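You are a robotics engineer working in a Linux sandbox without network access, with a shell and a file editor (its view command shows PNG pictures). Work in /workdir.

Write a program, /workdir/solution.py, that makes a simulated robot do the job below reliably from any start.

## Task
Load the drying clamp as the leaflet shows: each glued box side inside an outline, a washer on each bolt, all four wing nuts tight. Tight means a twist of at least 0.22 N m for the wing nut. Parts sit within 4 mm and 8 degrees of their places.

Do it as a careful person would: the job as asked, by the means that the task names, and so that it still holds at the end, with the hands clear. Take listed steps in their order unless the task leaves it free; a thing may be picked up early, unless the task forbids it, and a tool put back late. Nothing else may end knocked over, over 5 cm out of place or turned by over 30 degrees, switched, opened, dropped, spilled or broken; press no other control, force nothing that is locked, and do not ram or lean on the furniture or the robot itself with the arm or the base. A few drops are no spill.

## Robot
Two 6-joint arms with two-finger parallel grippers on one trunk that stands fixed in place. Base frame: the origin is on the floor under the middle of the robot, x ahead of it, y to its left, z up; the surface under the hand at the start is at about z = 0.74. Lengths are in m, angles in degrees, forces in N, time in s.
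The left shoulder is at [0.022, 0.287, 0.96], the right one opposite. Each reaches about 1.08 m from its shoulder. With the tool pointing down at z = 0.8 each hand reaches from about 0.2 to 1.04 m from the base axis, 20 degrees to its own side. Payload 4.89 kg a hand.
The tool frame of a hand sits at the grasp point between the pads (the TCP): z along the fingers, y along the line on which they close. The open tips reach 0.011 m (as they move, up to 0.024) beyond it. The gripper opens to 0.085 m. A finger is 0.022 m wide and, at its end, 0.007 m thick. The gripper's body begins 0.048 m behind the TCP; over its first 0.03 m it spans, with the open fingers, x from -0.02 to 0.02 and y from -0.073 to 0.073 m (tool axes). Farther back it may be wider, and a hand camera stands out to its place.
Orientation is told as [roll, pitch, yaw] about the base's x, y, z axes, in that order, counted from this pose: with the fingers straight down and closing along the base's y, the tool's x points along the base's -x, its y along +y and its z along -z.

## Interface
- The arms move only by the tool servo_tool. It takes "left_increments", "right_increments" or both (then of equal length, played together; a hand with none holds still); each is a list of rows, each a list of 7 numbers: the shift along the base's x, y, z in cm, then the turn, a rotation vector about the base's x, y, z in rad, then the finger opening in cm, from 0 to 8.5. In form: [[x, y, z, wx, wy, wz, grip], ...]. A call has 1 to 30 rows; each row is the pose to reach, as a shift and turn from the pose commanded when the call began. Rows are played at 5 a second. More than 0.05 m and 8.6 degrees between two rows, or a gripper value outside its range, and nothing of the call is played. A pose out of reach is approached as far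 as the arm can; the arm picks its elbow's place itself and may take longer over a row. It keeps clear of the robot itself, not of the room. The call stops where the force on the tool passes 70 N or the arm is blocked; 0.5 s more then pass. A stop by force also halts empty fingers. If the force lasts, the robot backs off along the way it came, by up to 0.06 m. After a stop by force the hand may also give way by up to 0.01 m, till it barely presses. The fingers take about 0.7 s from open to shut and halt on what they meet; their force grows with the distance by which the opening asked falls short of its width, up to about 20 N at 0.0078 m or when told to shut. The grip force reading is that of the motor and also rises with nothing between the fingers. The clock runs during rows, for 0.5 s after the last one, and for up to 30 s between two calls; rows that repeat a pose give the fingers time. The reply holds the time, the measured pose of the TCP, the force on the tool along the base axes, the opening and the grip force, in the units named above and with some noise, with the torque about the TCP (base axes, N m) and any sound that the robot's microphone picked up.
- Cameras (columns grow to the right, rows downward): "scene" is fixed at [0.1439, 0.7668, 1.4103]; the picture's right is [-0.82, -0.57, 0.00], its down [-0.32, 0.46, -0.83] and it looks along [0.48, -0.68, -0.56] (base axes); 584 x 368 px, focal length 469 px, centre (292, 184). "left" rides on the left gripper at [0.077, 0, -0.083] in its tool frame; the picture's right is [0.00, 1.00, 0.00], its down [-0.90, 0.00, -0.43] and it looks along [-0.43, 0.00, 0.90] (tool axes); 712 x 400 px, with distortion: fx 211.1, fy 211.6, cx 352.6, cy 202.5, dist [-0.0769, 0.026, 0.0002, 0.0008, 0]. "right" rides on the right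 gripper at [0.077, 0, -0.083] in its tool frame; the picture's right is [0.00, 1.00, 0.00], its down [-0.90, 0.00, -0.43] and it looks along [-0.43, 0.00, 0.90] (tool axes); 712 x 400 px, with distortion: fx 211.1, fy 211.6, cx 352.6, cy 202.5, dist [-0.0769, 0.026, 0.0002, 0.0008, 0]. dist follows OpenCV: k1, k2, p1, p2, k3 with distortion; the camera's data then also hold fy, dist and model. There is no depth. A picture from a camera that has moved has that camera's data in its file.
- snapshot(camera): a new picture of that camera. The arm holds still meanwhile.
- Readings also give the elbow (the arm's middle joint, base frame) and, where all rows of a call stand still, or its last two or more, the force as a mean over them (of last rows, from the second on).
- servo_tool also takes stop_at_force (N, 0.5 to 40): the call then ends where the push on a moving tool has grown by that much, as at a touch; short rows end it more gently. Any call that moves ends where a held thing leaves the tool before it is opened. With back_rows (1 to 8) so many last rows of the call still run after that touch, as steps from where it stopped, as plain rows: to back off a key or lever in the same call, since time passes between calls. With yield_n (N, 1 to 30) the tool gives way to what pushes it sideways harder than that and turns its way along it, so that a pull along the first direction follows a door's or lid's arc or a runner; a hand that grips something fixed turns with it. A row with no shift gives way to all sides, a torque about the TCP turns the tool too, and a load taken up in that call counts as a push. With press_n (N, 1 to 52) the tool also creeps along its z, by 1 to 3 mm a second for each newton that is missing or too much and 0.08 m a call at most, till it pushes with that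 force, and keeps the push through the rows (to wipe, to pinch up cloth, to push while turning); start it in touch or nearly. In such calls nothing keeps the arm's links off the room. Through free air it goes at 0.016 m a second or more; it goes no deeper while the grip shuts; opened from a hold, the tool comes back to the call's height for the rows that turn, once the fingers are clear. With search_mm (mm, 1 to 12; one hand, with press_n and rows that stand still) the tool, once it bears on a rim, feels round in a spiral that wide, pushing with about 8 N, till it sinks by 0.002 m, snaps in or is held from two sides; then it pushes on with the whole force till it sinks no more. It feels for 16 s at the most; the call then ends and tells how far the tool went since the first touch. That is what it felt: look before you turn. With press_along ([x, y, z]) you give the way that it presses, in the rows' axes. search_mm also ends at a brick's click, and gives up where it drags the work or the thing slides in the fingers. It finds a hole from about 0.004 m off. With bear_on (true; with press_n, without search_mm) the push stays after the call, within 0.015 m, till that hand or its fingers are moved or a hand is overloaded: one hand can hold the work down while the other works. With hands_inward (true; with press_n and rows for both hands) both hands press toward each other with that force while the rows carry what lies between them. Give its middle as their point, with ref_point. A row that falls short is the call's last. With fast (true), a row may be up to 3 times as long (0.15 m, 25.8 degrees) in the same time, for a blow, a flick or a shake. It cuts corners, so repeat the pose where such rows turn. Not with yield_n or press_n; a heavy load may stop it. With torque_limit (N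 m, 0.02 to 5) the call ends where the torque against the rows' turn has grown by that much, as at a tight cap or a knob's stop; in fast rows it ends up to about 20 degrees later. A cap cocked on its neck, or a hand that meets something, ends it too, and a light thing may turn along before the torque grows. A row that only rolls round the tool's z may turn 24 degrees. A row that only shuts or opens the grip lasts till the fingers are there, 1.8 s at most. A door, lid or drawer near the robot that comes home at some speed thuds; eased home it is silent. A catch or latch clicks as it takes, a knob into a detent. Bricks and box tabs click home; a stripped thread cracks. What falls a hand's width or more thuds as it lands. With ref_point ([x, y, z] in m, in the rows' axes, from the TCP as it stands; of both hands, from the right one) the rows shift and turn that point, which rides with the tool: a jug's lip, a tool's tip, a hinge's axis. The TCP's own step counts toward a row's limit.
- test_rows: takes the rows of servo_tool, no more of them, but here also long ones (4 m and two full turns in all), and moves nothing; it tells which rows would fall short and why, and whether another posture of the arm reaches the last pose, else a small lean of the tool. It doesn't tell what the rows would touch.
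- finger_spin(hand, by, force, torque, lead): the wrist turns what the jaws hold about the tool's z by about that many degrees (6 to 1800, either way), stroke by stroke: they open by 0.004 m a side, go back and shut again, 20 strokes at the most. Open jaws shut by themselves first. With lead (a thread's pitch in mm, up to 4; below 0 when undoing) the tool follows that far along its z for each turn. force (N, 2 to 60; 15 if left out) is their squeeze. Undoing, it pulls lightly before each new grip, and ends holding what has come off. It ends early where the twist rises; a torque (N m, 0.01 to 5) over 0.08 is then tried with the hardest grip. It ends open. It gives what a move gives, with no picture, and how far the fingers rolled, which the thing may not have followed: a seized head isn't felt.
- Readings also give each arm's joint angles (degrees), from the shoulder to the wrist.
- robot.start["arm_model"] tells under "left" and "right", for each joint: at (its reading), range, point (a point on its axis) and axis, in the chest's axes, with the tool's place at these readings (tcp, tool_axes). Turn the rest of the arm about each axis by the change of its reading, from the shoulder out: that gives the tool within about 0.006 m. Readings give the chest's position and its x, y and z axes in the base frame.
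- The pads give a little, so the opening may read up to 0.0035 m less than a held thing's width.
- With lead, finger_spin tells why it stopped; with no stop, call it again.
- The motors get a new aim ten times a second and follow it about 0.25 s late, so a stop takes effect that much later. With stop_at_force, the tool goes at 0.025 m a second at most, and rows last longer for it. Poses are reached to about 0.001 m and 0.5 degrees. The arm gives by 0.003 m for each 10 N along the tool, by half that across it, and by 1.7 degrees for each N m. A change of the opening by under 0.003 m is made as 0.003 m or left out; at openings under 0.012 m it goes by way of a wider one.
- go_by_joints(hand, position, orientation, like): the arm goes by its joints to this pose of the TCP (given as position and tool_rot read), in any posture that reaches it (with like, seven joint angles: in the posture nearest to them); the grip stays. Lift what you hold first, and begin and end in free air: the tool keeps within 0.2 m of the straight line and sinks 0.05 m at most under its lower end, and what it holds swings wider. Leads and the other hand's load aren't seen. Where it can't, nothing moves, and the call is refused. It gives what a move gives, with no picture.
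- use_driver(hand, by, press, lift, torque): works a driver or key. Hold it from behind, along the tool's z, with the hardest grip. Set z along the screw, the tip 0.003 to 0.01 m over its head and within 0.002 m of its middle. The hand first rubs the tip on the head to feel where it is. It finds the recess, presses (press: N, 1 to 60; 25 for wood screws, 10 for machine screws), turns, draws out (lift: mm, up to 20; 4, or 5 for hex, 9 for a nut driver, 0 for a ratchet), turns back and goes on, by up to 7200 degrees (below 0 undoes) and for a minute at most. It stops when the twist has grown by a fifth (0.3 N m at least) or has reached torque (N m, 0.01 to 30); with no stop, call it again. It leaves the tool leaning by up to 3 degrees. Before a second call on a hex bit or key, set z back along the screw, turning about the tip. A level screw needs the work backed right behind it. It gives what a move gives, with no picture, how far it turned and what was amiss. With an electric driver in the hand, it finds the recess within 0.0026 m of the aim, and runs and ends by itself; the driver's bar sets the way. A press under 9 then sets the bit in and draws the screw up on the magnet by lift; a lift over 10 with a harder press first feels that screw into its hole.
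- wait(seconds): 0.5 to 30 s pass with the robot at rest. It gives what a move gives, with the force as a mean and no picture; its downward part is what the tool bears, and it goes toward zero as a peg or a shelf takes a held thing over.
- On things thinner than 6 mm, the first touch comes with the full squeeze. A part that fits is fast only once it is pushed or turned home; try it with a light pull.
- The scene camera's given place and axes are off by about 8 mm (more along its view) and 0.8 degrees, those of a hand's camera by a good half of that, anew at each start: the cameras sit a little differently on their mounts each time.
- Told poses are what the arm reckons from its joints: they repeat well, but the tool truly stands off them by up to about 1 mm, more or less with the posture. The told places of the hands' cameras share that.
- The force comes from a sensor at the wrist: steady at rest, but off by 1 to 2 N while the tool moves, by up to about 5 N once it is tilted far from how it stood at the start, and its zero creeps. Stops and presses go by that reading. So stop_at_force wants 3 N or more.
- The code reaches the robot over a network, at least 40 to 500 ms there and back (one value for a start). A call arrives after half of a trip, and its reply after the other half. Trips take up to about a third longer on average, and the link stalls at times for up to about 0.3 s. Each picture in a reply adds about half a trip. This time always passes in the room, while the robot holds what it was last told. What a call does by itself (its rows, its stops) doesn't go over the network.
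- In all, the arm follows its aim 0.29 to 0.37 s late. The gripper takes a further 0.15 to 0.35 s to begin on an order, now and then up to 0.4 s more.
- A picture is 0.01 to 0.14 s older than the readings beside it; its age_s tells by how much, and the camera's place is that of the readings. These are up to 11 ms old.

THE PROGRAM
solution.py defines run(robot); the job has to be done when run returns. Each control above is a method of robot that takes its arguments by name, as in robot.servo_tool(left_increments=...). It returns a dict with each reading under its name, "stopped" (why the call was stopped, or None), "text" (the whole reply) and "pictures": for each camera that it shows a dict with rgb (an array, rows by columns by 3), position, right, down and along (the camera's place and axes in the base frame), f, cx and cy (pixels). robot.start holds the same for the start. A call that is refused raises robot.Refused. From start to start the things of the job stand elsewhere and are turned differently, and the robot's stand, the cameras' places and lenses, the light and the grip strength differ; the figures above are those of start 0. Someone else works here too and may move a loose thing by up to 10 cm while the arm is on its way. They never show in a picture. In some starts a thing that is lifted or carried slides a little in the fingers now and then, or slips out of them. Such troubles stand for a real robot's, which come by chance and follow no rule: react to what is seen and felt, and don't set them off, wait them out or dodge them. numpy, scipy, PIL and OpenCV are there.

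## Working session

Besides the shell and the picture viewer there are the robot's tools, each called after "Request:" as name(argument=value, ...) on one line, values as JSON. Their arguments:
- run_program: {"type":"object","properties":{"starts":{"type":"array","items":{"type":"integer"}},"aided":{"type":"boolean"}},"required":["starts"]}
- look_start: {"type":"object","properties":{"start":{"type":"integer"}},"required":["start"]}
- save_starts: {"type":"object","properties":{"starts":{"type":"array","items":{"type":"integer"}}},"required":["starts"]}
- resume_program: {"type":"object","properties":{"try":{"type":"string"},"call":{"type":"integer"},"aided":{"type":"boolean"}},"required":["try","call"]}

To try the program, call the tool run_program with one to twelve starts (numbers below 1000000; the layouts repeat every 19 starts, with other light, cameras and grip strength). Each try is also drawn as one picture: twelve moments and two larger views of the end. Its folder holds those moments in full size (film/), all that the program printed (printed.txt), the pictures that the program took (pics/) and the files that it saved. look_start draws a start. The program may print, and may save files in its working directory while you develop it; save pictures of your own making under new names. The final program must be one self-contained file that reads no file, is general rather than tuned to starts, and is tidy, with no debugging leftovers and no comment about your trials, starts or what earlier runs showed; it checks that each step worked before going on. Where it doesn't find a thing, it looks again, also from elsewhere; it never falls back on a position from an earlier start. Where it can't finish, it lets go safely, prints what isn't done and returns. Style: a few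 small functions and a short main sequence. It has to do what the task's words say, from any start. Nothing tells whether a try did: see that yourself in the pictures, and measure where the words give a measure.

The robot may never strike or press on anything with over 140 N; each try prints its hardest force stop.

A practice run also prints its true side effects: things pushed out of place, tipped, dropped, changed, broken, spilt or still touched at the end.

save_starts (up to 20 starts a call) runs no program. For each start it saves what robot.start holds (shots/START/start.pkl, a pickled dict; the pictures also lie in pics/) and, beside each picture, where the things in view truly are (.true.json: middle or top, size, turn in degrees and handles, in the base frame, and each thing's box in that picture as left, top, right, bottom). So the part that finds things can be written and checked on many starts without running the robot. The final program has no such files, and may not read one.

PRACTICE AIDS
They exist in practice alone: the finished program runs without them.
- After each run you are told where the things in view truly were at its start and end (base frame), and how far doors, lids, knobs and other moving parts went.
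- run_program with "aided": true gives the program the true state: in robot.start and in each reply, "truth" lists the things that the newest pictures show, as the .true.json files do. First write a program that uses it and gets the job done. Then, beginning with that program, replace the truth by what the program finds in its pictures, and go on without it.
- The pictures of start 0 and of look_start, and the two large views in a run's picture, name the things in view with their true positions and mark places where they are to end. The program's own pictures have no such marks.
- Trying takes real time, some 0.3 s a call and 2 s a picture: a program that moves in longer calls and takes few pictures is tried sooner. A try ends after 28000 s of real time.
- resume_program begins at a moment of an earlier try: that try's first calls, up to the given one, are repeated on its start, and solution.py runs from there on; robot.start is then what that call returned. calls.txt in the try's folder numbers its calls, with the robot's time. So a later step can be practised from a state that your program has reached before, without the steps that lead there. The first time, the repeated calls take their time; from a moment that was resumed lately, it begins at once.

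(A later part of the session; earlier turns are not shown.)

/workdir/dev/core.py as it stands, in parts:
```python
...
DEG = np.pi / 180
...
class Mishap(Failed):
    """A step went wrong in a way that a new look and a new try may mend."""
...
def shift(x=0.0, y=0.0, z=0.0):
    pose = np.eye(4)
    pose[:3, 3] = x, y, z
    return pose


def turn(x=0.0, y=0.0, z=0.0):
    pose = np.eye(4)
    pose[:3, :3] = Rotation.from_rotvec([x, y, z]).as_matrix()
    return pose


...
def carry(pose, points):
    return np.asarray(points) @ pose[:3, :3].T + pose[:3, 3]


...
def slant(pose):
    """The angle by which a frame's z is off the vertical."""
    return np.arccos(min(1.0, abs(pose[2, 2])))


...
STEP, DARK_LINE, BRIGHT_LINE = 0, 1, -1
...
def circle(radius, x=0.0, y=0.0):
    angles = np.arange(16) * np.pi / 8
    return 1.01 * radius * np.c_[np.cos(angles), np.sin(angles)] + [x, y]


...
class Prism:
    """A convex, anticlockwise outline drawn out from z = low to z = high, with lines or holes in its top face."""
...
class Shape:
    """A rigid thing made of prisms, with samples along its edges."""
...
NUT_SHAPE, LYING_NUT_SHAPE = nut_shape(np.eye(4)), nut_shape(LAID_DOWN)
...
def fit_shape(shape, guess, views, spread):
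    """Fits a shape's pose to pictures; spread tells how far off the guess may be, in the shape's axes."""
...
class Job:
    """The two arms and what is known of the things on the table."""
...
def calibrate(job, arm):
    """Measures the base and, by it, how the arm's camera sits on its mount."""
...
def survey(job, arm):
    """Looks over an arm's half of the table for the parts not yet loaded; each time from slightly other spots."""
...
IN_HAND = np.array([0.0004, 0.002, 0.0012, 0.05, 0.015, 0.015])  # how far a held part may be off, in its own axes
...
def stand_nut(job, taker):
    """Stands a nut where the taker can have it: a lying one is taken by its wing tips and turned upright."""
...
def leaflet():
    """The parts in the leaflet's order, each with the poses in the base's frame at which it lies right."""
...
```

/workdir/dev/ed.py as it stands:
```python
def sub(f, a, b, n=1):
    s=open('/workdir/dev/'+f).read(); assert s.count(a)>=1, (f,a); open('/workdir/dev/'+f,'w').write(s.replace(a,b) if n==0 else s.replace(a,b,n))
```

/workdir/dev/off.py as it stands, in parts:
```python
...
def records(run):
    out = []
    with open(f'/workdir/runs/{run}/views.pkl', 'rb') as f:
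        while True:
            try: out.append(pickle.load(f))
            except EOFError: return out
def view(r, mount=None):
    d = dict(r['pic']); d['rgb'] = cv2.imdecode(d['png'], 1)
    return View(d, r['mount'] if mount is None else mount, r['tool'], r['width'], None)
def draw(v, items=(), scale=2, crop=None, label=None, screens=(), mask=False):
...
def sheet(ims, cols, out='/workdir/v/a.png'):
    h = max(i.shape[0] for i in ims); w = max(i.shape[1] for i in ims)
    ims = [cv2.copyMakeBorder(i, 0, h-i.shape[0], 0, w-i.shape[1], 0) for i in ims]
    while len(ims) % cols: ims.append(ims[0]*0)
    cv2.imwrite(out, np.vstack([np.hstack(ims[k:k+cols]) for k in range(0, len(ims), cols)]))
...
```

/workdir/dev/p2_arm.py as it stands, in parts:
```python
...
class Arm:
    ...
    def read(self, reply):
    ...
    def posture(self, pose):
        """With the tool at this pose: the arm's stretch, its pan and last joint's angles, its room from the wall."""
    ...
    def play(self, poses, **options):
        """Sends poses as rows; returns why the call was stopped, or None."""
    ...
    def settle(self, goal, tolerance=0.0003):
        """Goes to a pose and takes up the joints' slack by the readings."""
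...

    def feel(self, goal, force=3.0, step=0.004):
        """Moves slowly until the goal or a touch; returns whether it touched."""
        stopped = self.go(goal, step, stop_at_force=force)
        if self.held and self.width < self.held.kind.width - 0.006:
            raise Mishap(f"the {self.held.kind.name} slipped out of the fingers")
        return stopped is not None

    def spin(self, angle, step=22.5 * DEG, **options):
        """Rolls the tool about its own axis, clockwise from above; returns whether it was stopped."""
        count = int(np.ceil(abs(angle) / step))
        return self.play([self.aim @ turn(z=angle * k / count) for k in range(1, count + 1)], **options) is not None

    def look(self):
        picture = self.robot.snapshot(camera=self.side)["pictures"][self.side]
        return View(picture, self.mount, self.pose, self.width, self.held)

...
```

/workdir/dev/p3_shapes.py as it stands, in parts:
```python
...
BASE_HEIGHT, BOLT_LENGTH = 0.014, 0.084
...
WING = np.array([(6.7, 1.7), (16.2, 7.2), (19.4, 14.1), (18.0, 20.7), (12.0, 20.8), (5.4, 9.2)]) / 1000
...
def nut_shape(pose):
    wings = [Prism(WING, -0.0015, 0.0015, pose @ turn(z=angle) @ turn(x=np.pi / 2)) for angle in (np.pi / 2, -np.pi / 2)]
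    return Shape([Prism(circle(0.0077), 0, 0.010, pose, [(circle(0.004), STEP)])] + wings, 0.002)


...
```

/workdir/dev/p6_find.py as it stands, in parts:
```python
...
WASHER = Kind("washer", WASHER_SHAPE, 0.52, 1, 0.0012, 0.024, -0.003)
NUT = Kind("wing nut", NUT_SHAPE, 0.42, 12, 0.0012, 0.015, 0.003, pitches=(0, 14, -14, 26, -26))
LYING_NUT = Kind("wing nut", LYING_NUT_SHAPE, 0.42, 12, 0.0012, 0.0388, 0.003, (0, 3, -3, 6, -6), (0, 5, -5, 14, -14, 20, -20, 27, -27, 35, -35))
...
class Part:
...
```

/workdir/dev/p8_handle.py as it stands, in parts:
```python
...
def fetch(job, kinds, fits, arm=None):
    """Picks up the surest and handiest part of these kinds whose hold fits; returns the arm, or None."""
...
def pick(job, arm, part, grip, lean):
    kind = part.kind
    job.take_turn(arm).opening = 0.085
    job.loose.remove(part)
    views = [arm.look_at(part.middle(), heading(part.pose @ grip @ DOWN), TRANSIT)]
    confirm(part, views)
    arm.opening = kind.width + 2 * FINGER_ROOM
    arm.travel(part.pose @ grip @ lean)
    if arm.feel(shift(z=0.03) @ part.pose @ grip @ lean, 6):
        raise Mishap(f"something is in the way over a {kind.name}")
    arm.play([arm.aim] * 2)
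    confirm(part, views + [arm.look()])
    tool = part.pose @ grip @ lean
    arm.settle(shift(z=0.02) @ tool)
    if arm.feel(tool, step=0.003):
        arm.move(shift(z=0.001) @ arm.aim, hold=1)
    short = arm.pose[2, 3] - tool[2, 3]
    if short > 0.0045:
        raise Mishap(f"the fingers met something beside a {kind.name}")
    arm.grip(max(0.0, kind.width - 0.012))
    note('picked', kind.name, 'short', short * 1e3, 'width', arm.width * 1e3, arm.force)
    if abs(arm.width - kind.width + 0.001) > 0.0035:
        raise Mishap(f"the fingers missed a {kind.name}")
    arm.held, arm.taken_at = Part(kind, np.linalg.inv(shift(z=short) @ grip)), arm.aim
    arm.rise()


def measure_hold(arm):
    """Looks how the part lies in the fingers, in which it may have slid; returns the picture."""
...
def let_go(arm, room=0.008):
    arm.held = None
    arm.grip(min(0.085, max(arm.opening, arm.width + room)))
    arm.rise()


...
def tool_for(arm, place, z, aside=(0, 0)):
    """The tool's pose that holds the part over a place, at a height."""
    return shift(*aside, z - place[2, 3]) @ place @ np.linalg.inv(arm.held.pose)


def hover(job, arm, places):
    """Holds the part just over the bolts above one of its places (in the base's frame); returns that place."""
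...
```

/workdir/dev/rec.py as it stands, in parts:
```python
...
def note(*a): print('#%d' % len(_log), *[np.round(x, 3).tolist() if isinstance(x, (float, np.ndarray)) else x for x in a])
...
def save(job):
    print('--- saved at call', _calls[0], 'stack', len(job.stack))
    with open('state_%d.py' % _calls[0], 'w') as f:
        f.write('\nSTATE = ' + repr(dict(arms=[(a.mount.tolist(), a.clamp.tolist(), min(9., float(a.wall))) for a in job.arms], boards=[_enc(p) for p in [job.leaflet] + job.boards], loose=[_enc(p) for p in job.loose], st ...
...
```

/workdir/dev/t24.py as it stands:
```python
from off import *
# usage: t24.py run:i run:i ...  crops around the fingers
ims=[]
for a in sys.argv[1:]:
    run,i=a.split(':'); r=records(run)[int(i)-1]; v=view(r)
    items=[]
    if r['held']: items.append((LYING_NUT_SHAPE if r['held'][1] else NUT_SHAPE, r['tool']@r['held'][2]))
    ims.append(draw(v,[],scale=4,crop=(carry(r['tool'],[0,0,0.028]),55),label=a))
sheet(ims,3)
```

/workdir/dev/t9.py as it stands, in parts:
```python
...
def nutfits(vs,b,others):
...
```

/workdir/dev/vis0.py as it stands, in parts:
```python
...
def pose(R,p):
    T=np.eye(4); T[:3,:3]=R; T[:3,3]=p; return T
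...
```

View /workdir/v/a.png

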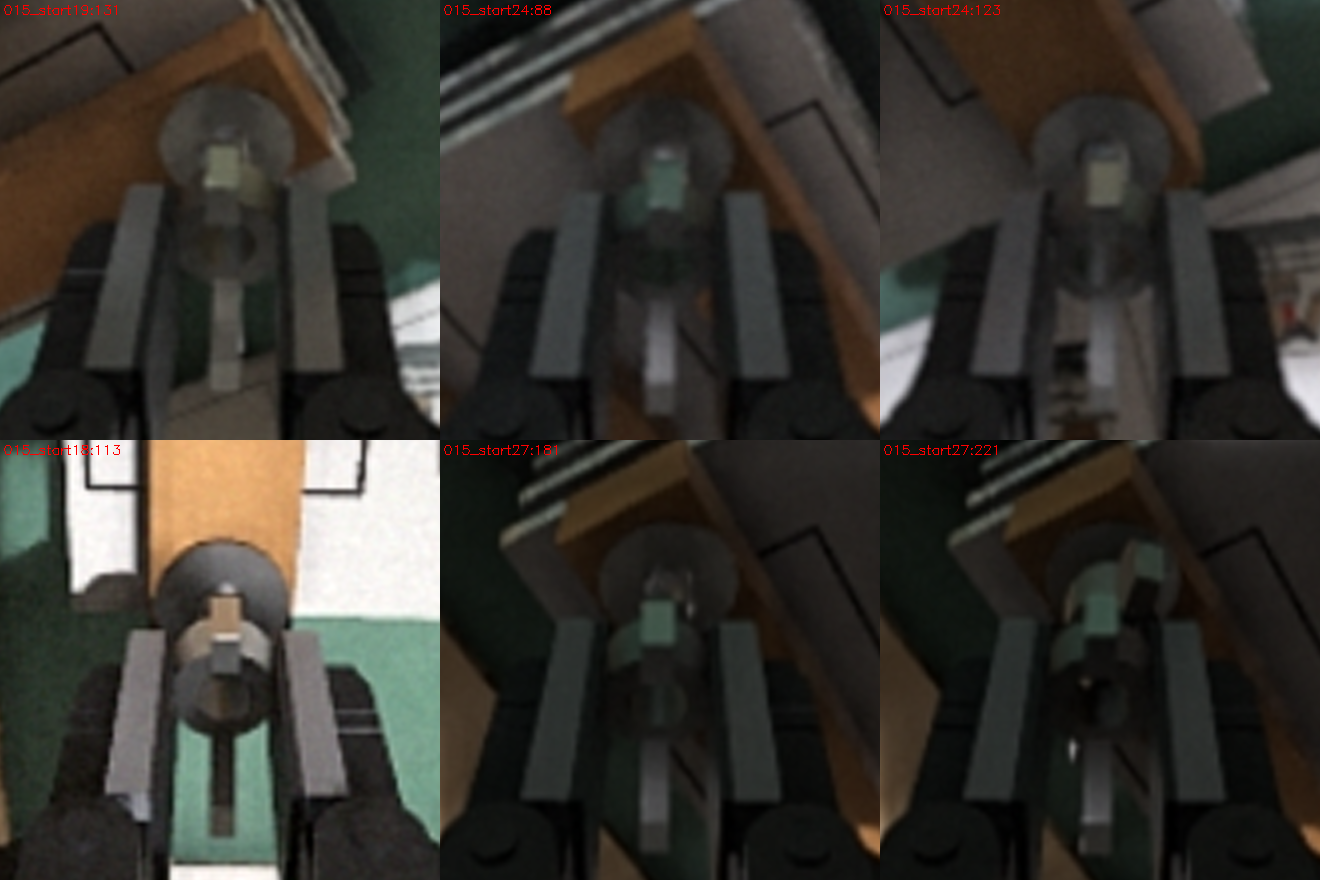

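```bash
cd /workdir; for r in 014_start19 015_start19 015_start18 015_start24 015_start27; do echo "== $r"; sed -n '1,/stack 15/p' runs/$r/printed.txt | grep -E "hold|left the tool|Mishap|put |rim" | sed -E 's/\[[0-9., ]+\] 0\.[0-9]+ //; s/hold //; s/\[[-0-9., ]+\] \[[-0-9., ]+\]$//' | cut -c1-90 | paste -sd' ' | fold -w 4000; done; head -5 runs/015_start24/calls.txt; sed -n '640,660p' runs/015_start24/calls.txt | cut -c1-200
```

```text
== 014_start19
#23 box side 0.859 0.808 [-0.6, 0.9, 0.5, -0.1, -0.1, 0.1] 48.1 #23 put box side 0.519  #27 box side 0.852 0.821 [-0.5, 0.5, 0.2, -0.4, -0.3, -0.1] 48.1 #27 put box side 0.343  #31 caul 0.841 0.64 [-0.5, 0.8, 0.1, -0.4, 0.1, -0.1] 12.1 #31 put caul 1.36  #35 box side 0.703 0.833 [0.4, 2.0, -0.8, -2.8, -0.1, -0.1] 48.1 #36 box side 0.588 0.833 [0.2, -0.2, 1.4, -2.3, 0.3, -0.5] 48.1 #36 put box side 10.705  Mishap: the box side doesn't go down to its place. #51 box side 0.681 0.821 [0.4, 2.1, -0.4, -0.1, -0.1, -0.2] 48.1 #52 box side 0.76 0.821 [-0.6, -1.7, -2.2, -2.0, -0.6, 0.3] 48.1 #53 box side 0.827 0.833 [-0.2, -0.0, -1.3, 1.5, -0.1, -0.1] 48.1 #53 put box side 1.704  #57 box side 0.856 0.821 [-0.7, 0.7, -0.0, 0.1, -0.2, -0.1] 48.1 #57 put box side 1.238  #61 caul 0.79 0.66 [-0.1, 1.4, -0.0, -0.3, 0.2, 0.0] 12.1 #61 put caul 2.684  Mishap: the right arm was stopped: stopped in row 11 (right hand): the arm was blocked; th #77 box side 0.755 0.833 [-0.5, -0.3, -0.2, 0.1, -0.3, -0.1] 48.1 #77 put box side 2.762  Mishap: the right arm was stopped: stopped in row 3 (right hand): the arm was blocked (for Mishap: the right arm was stopped: stopped in row 13 (right hand): the arm was blocked; th Mishap: the right arm was stopped: stopped in row 11 (right hand): the arm was blocked (fo Mishap: the right arm was stopped: stopped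 in row 11 (right hand): the arm was blocked; th Mishap: the right arm was stopped: stopped in row 12 (right hand): the arm was blocked (fo Mishap: the right arm was stopped: stopped in row 12 (right hand): the arm was blocked; th Mishap: the right arm was stopped: stopped in row 11 (right hand): the arm was blocked; th Mishap: the right arm was stopped: stopped in row 11 (right hand): the arm was blocked; th     self.move(self.within_reach(level(*point[:2], height, yaw) @ shift(ahead) @ DOWN, np.a     raise Mishap(f"the {self.side} arm was stopped: {stopped}") <run_path>.Mishap: the right arm was stopped: stopped in row 11 (right hand): the arm was 
== 015_start19
#23 box side [0.0, 0.4, 0.3, -0.4, 0.0, -0.0] 48.1 #23 put box side 0.309  #27 box side [0.1, 0.5, 1.1, -0.4, -0.0, -0.0] 48.1 #27 put box side 0.547  #31 caul [0.1, 1.7, -0.2, -0.0, 0.1, 0.0] 12.1 #31 put caul 0.471  #35 box side [0.1, 0.7, 0.1, -0.4, 0.0, 0.1] 48.1 #35 put box side 0.591  #39 box side [-0.2, 1.3, 0.3, -0.6, -0.0, -0.0] 48.1 #39 put box side 0.272  #43 caul [0.3, 1.5, -0.6, 0.4, 0.2, 0.0] 12.1 #43 put caul 0.518  #47 box side [0.1, 1.1, 0.1, 0.7, -0.9, -0.2] 48.1 #47 put box side 0.134  #51 box side [-0.3, 0.4, -0.1, -0.4, -0.1, 0.1] 48.1 #51 put box side 5.208  Mishap: the box side doesn't go down to its place. #66 box side [-0.1, -0.2, -0.4, -0.0, 0.1, -0.2] 48.1 #66 put box side -0.052  #70 caul [-0.0, -0.4, 0.4, -0.1, 0.2, 0.0] 12.1 #70 put caul 0.511  #74 batten [0.5, 1.8, -0.3, 0.1, 0.2, 0.2] 25.9 #74 put batten -0.281  #78 batten [0.4, 0.9, 0.5, -0.3, 0.3, 0.2] 25.9 #78 put batten -0.18  #82 washer [0.1, 1.6, -0.5, -0.3, 0.0, 0.0] 23.9 #82 put washer 2.009  #86 washer [-0.1, 1.0, -0.2, -0.7, 0.1, -0.0] 23.9 #86 put washer 2.923  #90 washer [-0.3, 1.4, -0.1, -0.9, 0.1, -0.0] 23.9 #90 put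 washer 3.697  #94 washer [-0.2, 1.2, 0.0, -1.3, -0.0, -0.0] 23.9 #94 put washer 3.073 
== 015_start18
#23 box side [0.2, -0.3, -6.3, 0.1, 0.2, 0.0] 48.0 #23 put box side 0.791  #27 box side [0.1, -0.2, -0.1, -0.1, -0.3, 0.0] 48.0 #27 put box side -0.028  #31 caul [1.7, 1.1, -0.0, 0.2, -0.1, -0.1] 12.1 #31 put caul 0.963  Mishap: a box side is not where it was. #49 box side [0.2, 0.3, 0.3, -0.2, -0.3, 0.1] 48.0 #49 put box side -0.008  #53 box side [-0.0, -0.3, 0.2, 0.3, -0.8, -0.5] 48.0 #53 put box side 0.142  #57 caul [0.1, -0.3, -0.6, 0.1, 0.1, 0.0] 12.1 #57 put caul -0.007  #61 box side [0.1, -0.9, -0.4, -0.1, -0.1, 0.0] 48.0 #61 put box side -0.114  #65 box side [0.1, -0.3, -0.2, -0.4, 0.1, -0.1] 48.0 #65 put box side -0.069  #69 caul [1.7, 0.5, -0.4, 0.4, 0.1, -0.0] 12.1 #69 put caul 0.519  #73 batten [1.3, -0.5, 0.2, 0.2, 1.5, -0.0] 26.1 #73 put batten 0.402  #77 batten [1.5, 0.3, -2.6, 1.0, 1.7, -0.1] 26.1 #77 put batten 1.073  #81 washer [0.1, -2.1, -2.4, -4.5, 0.1, -0.0] 24.2 #81 rim [0.0, 0.0] -3.539  #81 rim [-0.369, 0.338] -3.539  #81 rim [0.062, -0.704] -3.639  #81 rim [0.527, 0.687] -4.041  #81 rim [-0.985, -0.174] -3.639  #81 rim [0.943, -0.6] -5.038  #81 rim [-0.318, 1.183] -3.341  #81 rim [-0.609, -1.174] -3.639  #81 put washer 0.742  #85 washer [0.1, -0.2, -0.0, -1.3, 0.1, -0.0] 24.2 #85 put washer 3.815  #89 washer [0.2, 0.1, -0.1, 0.2, -0.1, 0.0] 23.8 #89 rim [0.0, 0.0] -7.003  #89 rim [-0.369, 0.338] -1.587  #89 rim [0.062, -0.704] -2.503  #89 put washer 4.532  #93 washer [0.2, -0.5, -0.4, 1.2, 0.3, -0.0] 24.2 #93 put washer 5.126 
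== 015_start24
#23 box side [-0.3, -0.3, -4.5, 0.7, -0.1, 0.0] 48.0 #23 put box side 0.865  #27 box side [-0.2, 0.3, -0.1, 0.1, -0.3, -0.1] 48.0 #27 put box side 0.604  #31 caul [0.1, -0.5, -0.0, 0.3, -0.4, -0.0] 12.0 #31 put caul 0.532  #35 box side [0.1, -0.1, -0.5, -0.1, 0.3, -0.2] 48.0 #35 put box side 0.442  #39 box side [-0.4, 0.7, -0.6, 0.0, -0.1, 0.0] 48.0 #39 put box side 0.118  #43 caul [-0.1, -1.0, 0.3, 0.1, 0.1, -0.0] 12.0 #43 put caul 0.697  #47 box side [-0.4, -0.1, -0.8, -0.9, 0.4, -0.2] 48.0 #47 put box side -0.267  #51 box side [-0.8, 0.3, -0.6, -0.3, 2.1, 0.1] 48.0 #51 put box side 0.714  #55 caul [-0.1, -0.6, 0.5, 0.1, 0.4, -0.0] 12.0 #55 put caul 0.806  #59 batten [0.1, 0.1, -0.2, -0.2, 0.1, 0.1] 25.9 #59 put batten -0.45  #63 batten [0.0, 0.4, -0.0, -0.1, -0.0, -0.1] 25.9 #63 put batten 3.012  #67 washer [-0.1, -0.1, -0.2, -0.4, 0.1, 0.0] 24.0 #67 put washer 3.235  #71 washer [-0.4, -0.8, -0.3, -0.4, 0.1, 0.0] 24.0 #71 put washer 2.601  #75 washer [-0.3, -5.8, -3.8, -16.0, -0.1, 0.0] 23.7 #75 rim [0.0, 0.0] -5.503  #75 rim [-0.369, 0.338] -5.608  #75 rim [0.062, -0.704] -5.603  #75 rim [0.527, 0.687] -5.603  #75 rim [-0.985, -0.174] -5.403  #75 rim [0.943, -0.6] -5.803  #75 rim [-0.318, 1.183] -5.403  #75 rim [-0.609, -1.174] -5.303  #75 rim [1.328, 0.486] -5.908  #75 rim [-1.387, 0.572] -5.404  #75 rim [0.671, -1.432] -5.904  #75 rim [0.496, 1.583] -5.804  #75 rim [-1.498, -0.869] -5.104  #75 put washer 4.787  #79 washer [-0.4, -0.6, -0.3, 0.1, -0.0, 0.0] 24.0 #79 put washer 1.811 
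== 015_start27
   [call 71 stopped: stopped in row 4 (right hand): the held thing left the tool; the comm Mishap: the right arm was stopped: stopped in row 4 (right hand): the held thing left the  #37 box side [0.5, -0.3, 0.3, -0.4, 0.3, -0.2] 48.1 #37 put box side 0.284  #41 box side [0.2, -0.2, -0.0, -0.0, -0.0, -0.5] 48.1 #41 put box side 0.628  #45 caul [0.4, 0.5, -4.8, -0.3, -0.1, -0.1] 12.0 #45 put caul 0.013  Mishap: a box side is not where it was. #63 box side [0.4, -0.1, -0.3, -0.1, 0.4, -0.0] 48.1 #63 put box side 0.227  #67 box side [0.3, -0.8, -0.2, 0.1, -0.1, -0.4] 48.1 #67 put box side 0.043  #71 caul [0.2, 0.7, 0.1, 0.1, 0.0, -0.0] 12.0 #71 put caul 0.409  #75 box side [0.2, -0.2, 0.6, -0.2, 0.0, -0.4] 48.1 #75 put box side 0.996  #79 box side [0.7, -1.0, -4.3, 0.7, 0.2, -0.2] 48.1 #79 put box side 0.96     [call 413 stopped: stopped in row 8 (left hand): the held thing left the tool; the comm Mishap: the left arm was stopped: stopped in row 8 (left hand): the held thing left the to #97 caul [0.2, 0.6, -0.5, -0.4, 0.1, 0.1] 12.0 #97 put caul 0.181  #101 batten [0.1, -0.6, -0.5, -0.1, 0.4, -0.1] 26.0 #101 put batten -0.447  Mishap: the fingers met something beside a batten. #124 batten [0.1, -0.8, -0.9, -1.0, -0.7, -0.1] 26.5 #124 put batten 0.841  #128 washer [0.5, -0.1, -0.1, -1.0, 0.0, 0.0] 23.9 #128 rim [0.0, 0.0] -1.145  #128 rim [-0.369, 0.338] -1.443  #128 rim [0.062, -0.704] -0.549  #128 put washer 2.451  #132 washer [0.6, 0.3, -0.4, -1.4, 0.0, 0.0] 23.9 #132 put washer 4.349  #136 washer [0.6, -0.9, -0.7, -16.2, -0.0, 0.1] 23.9 #137 washer [-1.1, 0.8, -1.1, 14.9, -0.1, -0.1] 23.9 #137 rim [0.0, 0.0] -2.903  #137 rim [-0.369, 0.338] -3.699  #137 rim [0.062, -0.704] -3.101  #137 rim [0.527, 0.687] -3.101  #137 rim [-0.985, -0.174] -4.903  #137 rim [0.943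, -0.6] -4.503  #137 rim [-0.318, 1.183] -5.506  #137 rim [-0.609, -1.174] -4.603  #137 rim [1.328, 0.486] -4.502  #137 put washer 0.999  #141 washer [-0.6, 0.2, -0.2, 0.1, -0.0, -0.0] 23.9 #141 rim [0.0, 0.0] -1.964  #141 rim [-0.369, 0.338] -1.963  #141 rim [0.062, -0.704] -1.952  #141 rim [0.527, 0.687] -1.752  #141 rim [-0.985, -0.174] -1.652  #141 rim [0.943, -0.6] -1.752  #141 rim [-0.318, 1.183] -2.352  #141 rim [-0.609, -1.174] -1.852  #141 rim [1.328, 0.486] -1.886  #141 put washer 4.305 
1 1.8 s servo_tool
2 4.4 s servo_tool
3 4.8 s snapshot
4 12.5 s servo_tool
5 13.5 s servo_tool
640 1091.3 s snapshot
641 1095.7 s servo_tool
642 1097.9 s servo_tool
643 1098.0 s snapshot
644 1100.3 s servo_tool
645 1100.4 s snapshot
646 1102.9 s servo_tool
647 1103.0 s snapshot
648 1105.4 s servo_tool
649 1105.5 s snapshot
650 1107.8 s servo_tool
651 1108.0 s snapshot
652 1120.5 s servo_tool
653 1120.6 s snapshot
654 1122.8 s servo_tool
655 1127.8 s servo_tool
656 1129.0 s servo_tool
657 1130.3 s servo_tool
658 1130.4 s snapshot
659 1131.8 s servo_tool
660 1133.0 s servo_tool
```

```bash
cd /workdir/dev; python3 t24.py 015_start19:101 015_start19:102 015_start19:130 015_start18:138 015_start18:139 015_start27:206
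```

```text
(no output)
```

View /workdir/v/a.png

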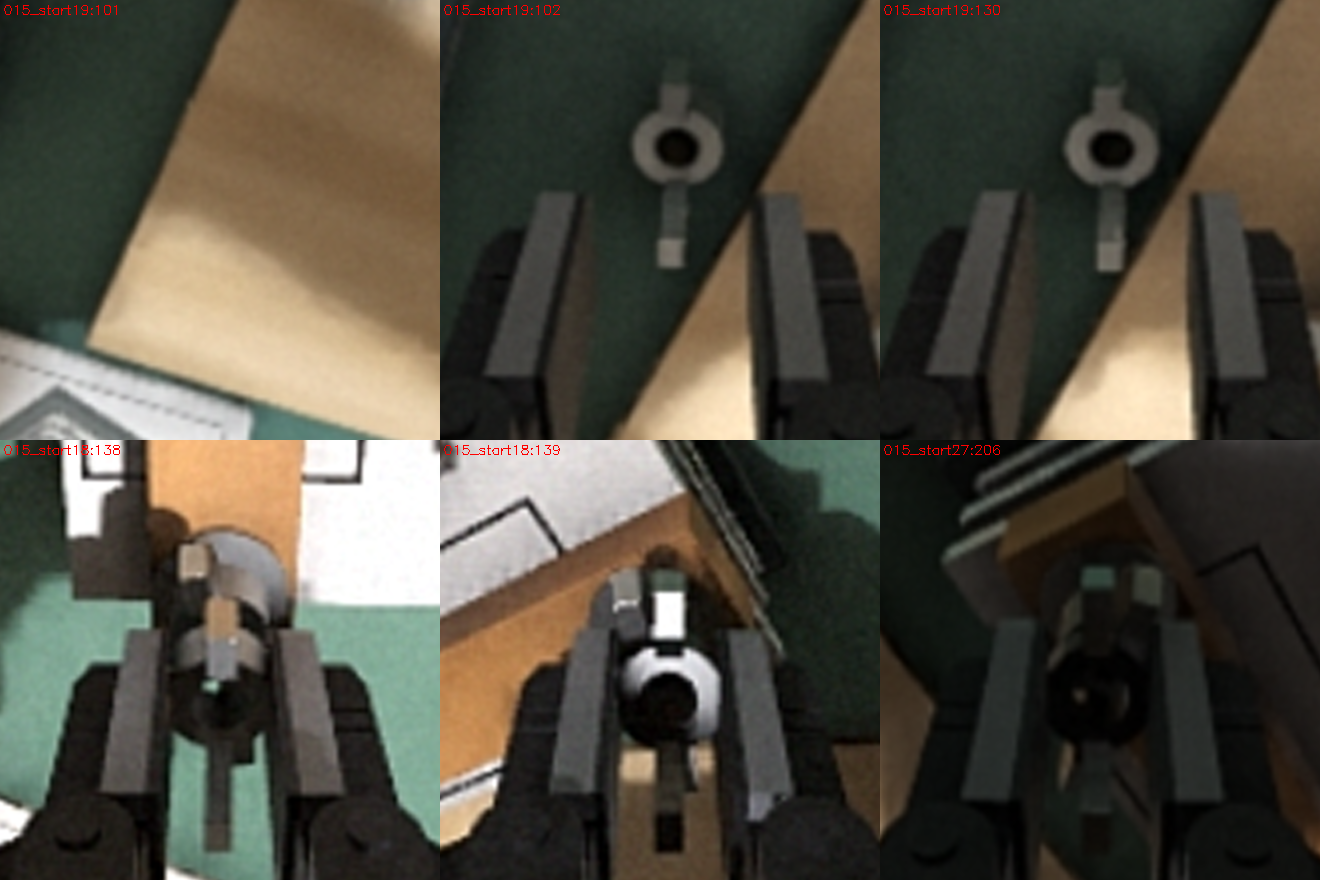

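```bash
cd /workdir/dev; cat > t25.py <<'E'
from off import *
# refit the nut's dimensions on close pictures
import core
from scipy.optimize import minimize
def mk(p, pose):
    W=np.array(p[4:16]).reshape(6,2)/1000
    wings=[Prism(W,-p[0]/2000,p[0]/2000,pose@turn(z=a)@turn(x=np.pi/2)) for a in (np.pi/2,-np.pi/2)]
    return Shape([Prism(circle(p[1]/1000),0,p[2]/1000,pose,[(circle(p[3]/1000),STEP)])]+wings,0.002)
data=[]
for run in ['015_start18','015_start24','015_start27','015_start19']:
    R=records(run)
    for i,r in enumerate(R):
        if r['held'] and r['held'][0]=='wing nut' and 'measure_hold' in r['tag']:
            v=view(r); ly=r['held'][1]
            f=fit_shape(LYING_NUT_SHAPE if ly else NUT_SHAPE, r['tool']@r['held'][2],[v],IN_HAND*[2,1,1,2,1,1])
            data.append((run,i+1,ly,v,f))
print([(d[0][-2:],d[1],d[2],round(d[4].support,2)) for d in data])
pickle.dump([(d[0],d[1],d[2],d[4].pose) for d in data],open('/workdir/v/nutfits.pkl','wb'))
sel=sorted([d for d in data if d[2]],key=lambda d:-d[4].support)[:3]+sorted([d for d in data if not d[2]],key=lambda d:-d[4].support)[:3]
sheet([draw(d[3],[(LYING_NUT_SHAPE if d[2] else NUT_SHAPE,d[4].pose)],scale=6,crop=(carry(d[3].tool,[0,0,0.016]),42),label=f'{d[0]} {d[1]}') for d in sel],3)
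E
OMP_NUM_THREADS=1 python3 t25.py
```

```text
[('18', 102, False, np.float64(0.4)), ('18', 107, False, np.float64(0.64)), ('18', 113, False, np.float64(0.66)), ('18', 133, True, np.float64(0.67)), ('18', 138, False, np.float64(0.6)), ('18', 139, False, np.float64(0.59)), ('18', 159, False, np.float64(0.64)), ('18', 179, False, np.float64(0.65)), ('18', 180, False, np.float64(0.57)), ('18', 181, False, np.float64(0.67)), ('24', 88, False, np.float64(0.39)), ('24', 93, True, np.float64(0.63)), ('24', 98, False, np.float64(0.38)), ('24', 103, True, np.float64(0.68)), ('24', 108, False, np.float64(0.37)), ('24', 113, True, np.float64(0.6)), ('24', 118, True, np.float64(0.55)), ('24', 123, False, np.float64(0.32)), ('24', 138, False, np.float64(0.3)), ('24', 153, False, np.float64(0.3)), ('27', 150, True, np.float64(0.69)), ('27', 155, False, np.float64(0.38)), ('27', 160, True, np.float64(0.77)), ('27', 165, False, np.float64(0.56)), ('27', 170, True, np.float64(0.78)), ('27', 175, False, np.float64(0.38)), ('27', 181, False, np.float64(0.42)), ('27', 196, True, np.float64(0.62)), ('27', 201, True, np.float64(0.69)), ('27', 206, False, np.float64(0.33)), ('27', 221, False, np.float64(0.44)), ('27', 241, False, np.float64(0.42)), ('19', 131, False, np.float64(0.42))]
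```

View /workdir/v/a.png

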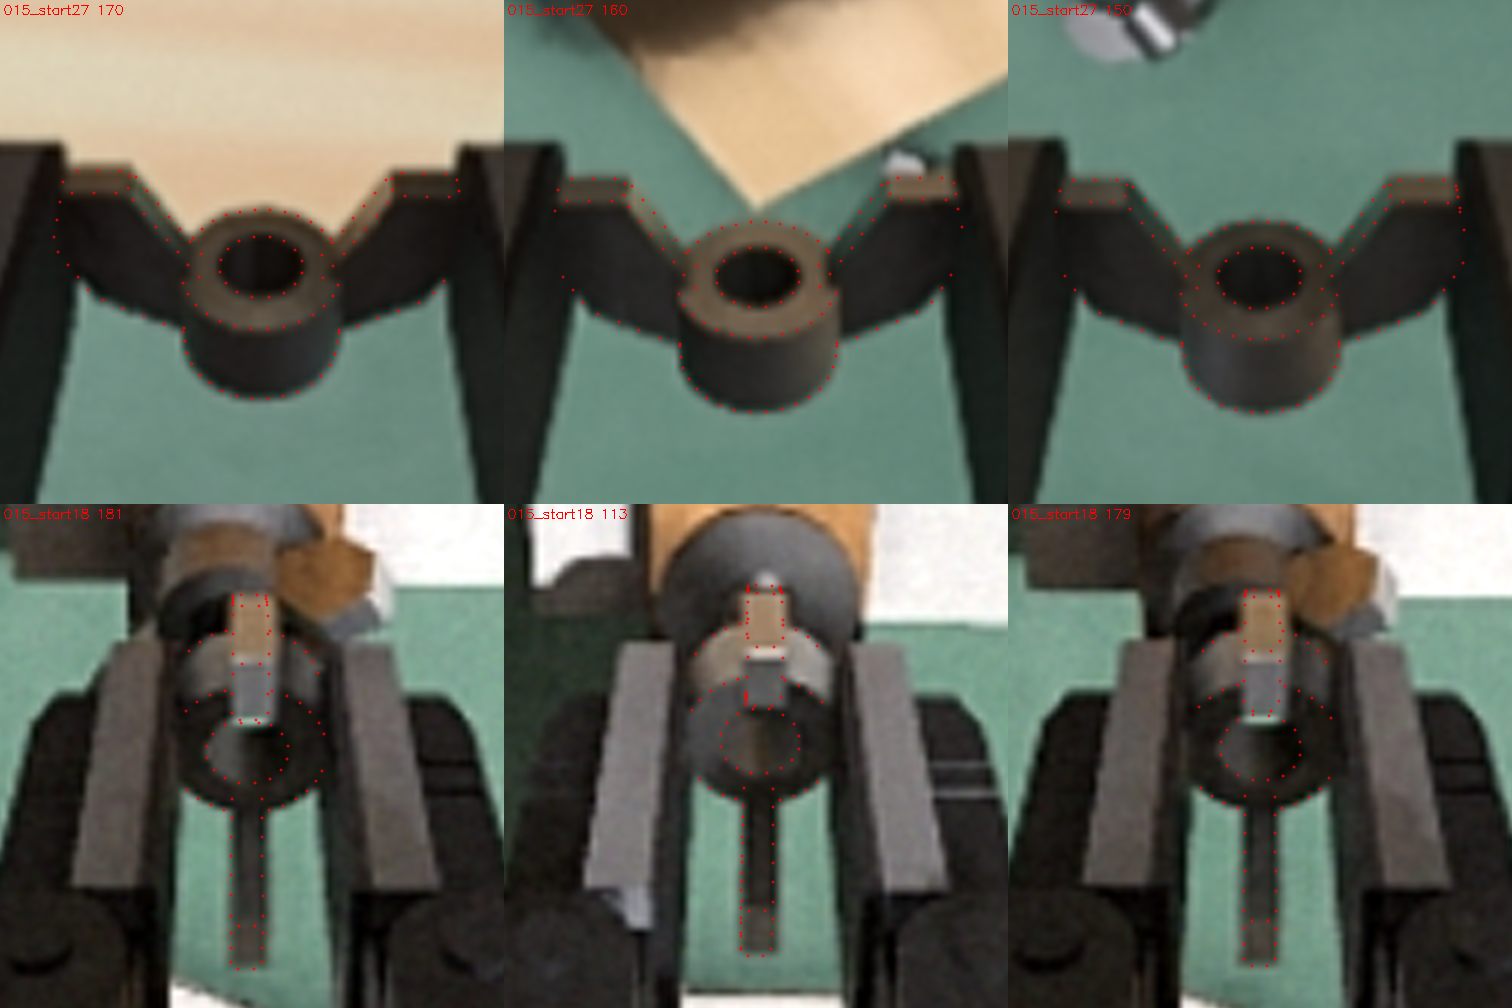

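```bash
cd /workdir/dev; python3 - <<'E'
from ed import sub
sub('p3_shapes.py','Prism(WING, -0.0015, 0.0015,','Prism(WING, -0.0018, 0.0018,')
sub('p6_find.py','0.0012, 0.015, 0.003, pitches=(0, 14, -14, 26, -26))','0.0012, 0.004, 0.0105, pitches=(0, 14, -14, 26, -26))')
sub('p2_arm.py','''        if self.held and self.width < self.held.kind.width - 0.006:
''','''        if self.held and not self.holds():
''')
sub('p2_arm.py','''    def feel(self''','''    def holds(self):
        """Whether the opening is that of the part taken."""
        return self.held is not None and abs(self.width - self.held.kind.width) < min(0.004, 0.6 * self.held.kind.width)

    def feel(self''')
sub('p8_handle.py','''    if abs(arm.width - kind.width + 0.001) > 0.0035:
        raise Mishap(f"the fingers missed a {kind.name}")
    arm.held, arm.taken_at = Part(kind, np.linalg.inv(shift(z=short) @ grip)), arm.aim
''','''    arm.held, arm.taken_at = Part(kind, np.linalg.inv(shift(z=short) @ grip)), arm.aim
    if not arm.holds():
        raise Mishap(f"the fingers missed a {kind.name}")
''')
E
cat > e4.py <<'E'

def tnut(arm):
    r = arm.robot.snapshot(camera=arm.side)
    out = [t for t in r.get('truth', []) if 'nut' in t['name']]
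    out = [t for t in out if np.linalg.norm(np.array(t['centre']) - arm.pose[:3, 3]) < 0.05]
    return [(np.round((np.array(t['centre']) - arm.pose[:3, 3]) * 1e3, 1).tolist(), t.get('size'), t.get('yaw')) for t in out]

def run(robot):
    try: run2(robot)
    except Failed as e: print('FAILED', e)

def run2(robot):
    job = Job(robot); arm = job.arms[0]
    calibrate(job, arm); job.arms[1].clamp = arm.clamp
    survey(job, arm)
    save(job)
    seats = sorted(leaflet()[1], key=lambda s: (arm.clamp @ s)[0, 3] - .3 * (arm.clamp @ s)[1, 3])
    seat = seats[0]
    places = [seat @ turn(z=yaw * DEG) for yaw in range(0, 360, 30)]
    for _ in range(3):
        if fetch(job, [NUT], lambda arm, held: slant(held.pose) < DEG, arm): break
        stand_nut(job, arm)
    place = hover(job, arm, places)
    print('truth', tnut(arm))
    place = place @ turn(z=160 * DEG - arm.posture(arm.pose).roll)
    tips = arm.clamp[2, 3] + BOLT_LENGTH
    def rel(): return ((arm.pose @ arm.held.pose)[:3, 3] - [*place[:2, 3], tips]) * 1e3
    for aside in [(0, 0), (1.5, 0), (0, 1.5), (-3, 0), (0, -3), (2.5, 2.5), (0, 0)]:
        aside = np.array(aside) / 1000
        arm.settle(tool_for(arm, place, tips + 0.005, aside))
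        arm.feel(tool_for(arm, place, tips - 0.004, aside), step=0.002)
        note('touch', aside * 1e3, rel(), arm.force)
        r = arm.read(arm.robot.servo_tool(left_increments=[[0] * 6 + [0]] * 2, press_n=5, search_mm=4)); arm.aim = arm.pose.copy()
        note('  searched', rel(), arm.force, r['clock'] if 'clock' in r else '', [l for l in r['text'].split('\n') if ':' not in l[:22]][:3])
        up = arm.feel(shift(z=0.008) @ arm.aim, 4, 0.002)
        note('  up', up, rel(), arm.force)
        if up: break
        arm.settle(tool_for(arm, place, tips + 0.010))
        keep = arm.held; measure_hold(arm); arm.held = keep
    if not up:
        arm.feel(tool_for(arm, place, tips - 0.004), step=0.002)
        arm.play([arm.aim] * 2, press_n=5, search_mm=4); arm.aim = arm.pose.copy()
    for k in range(8):
        arm.spin(40 * DEG, 10 * DEG, press_n=4, torque_limit=0.24); arm.aim = arm.pose.copy()
        note('turned', rel(), arm.force, arm.torque)
    up = arm.feel(shift(z=0.006) @ arm.aim, 4, 0.002)
    note('pull', up, rel(), arm.force, arm.width)
    print('truth', tnut(arm))
    arm.look()
    let_go(arm, 0.04)
E
./build.sh rec.py e4.py
```

```text
(no output)
```

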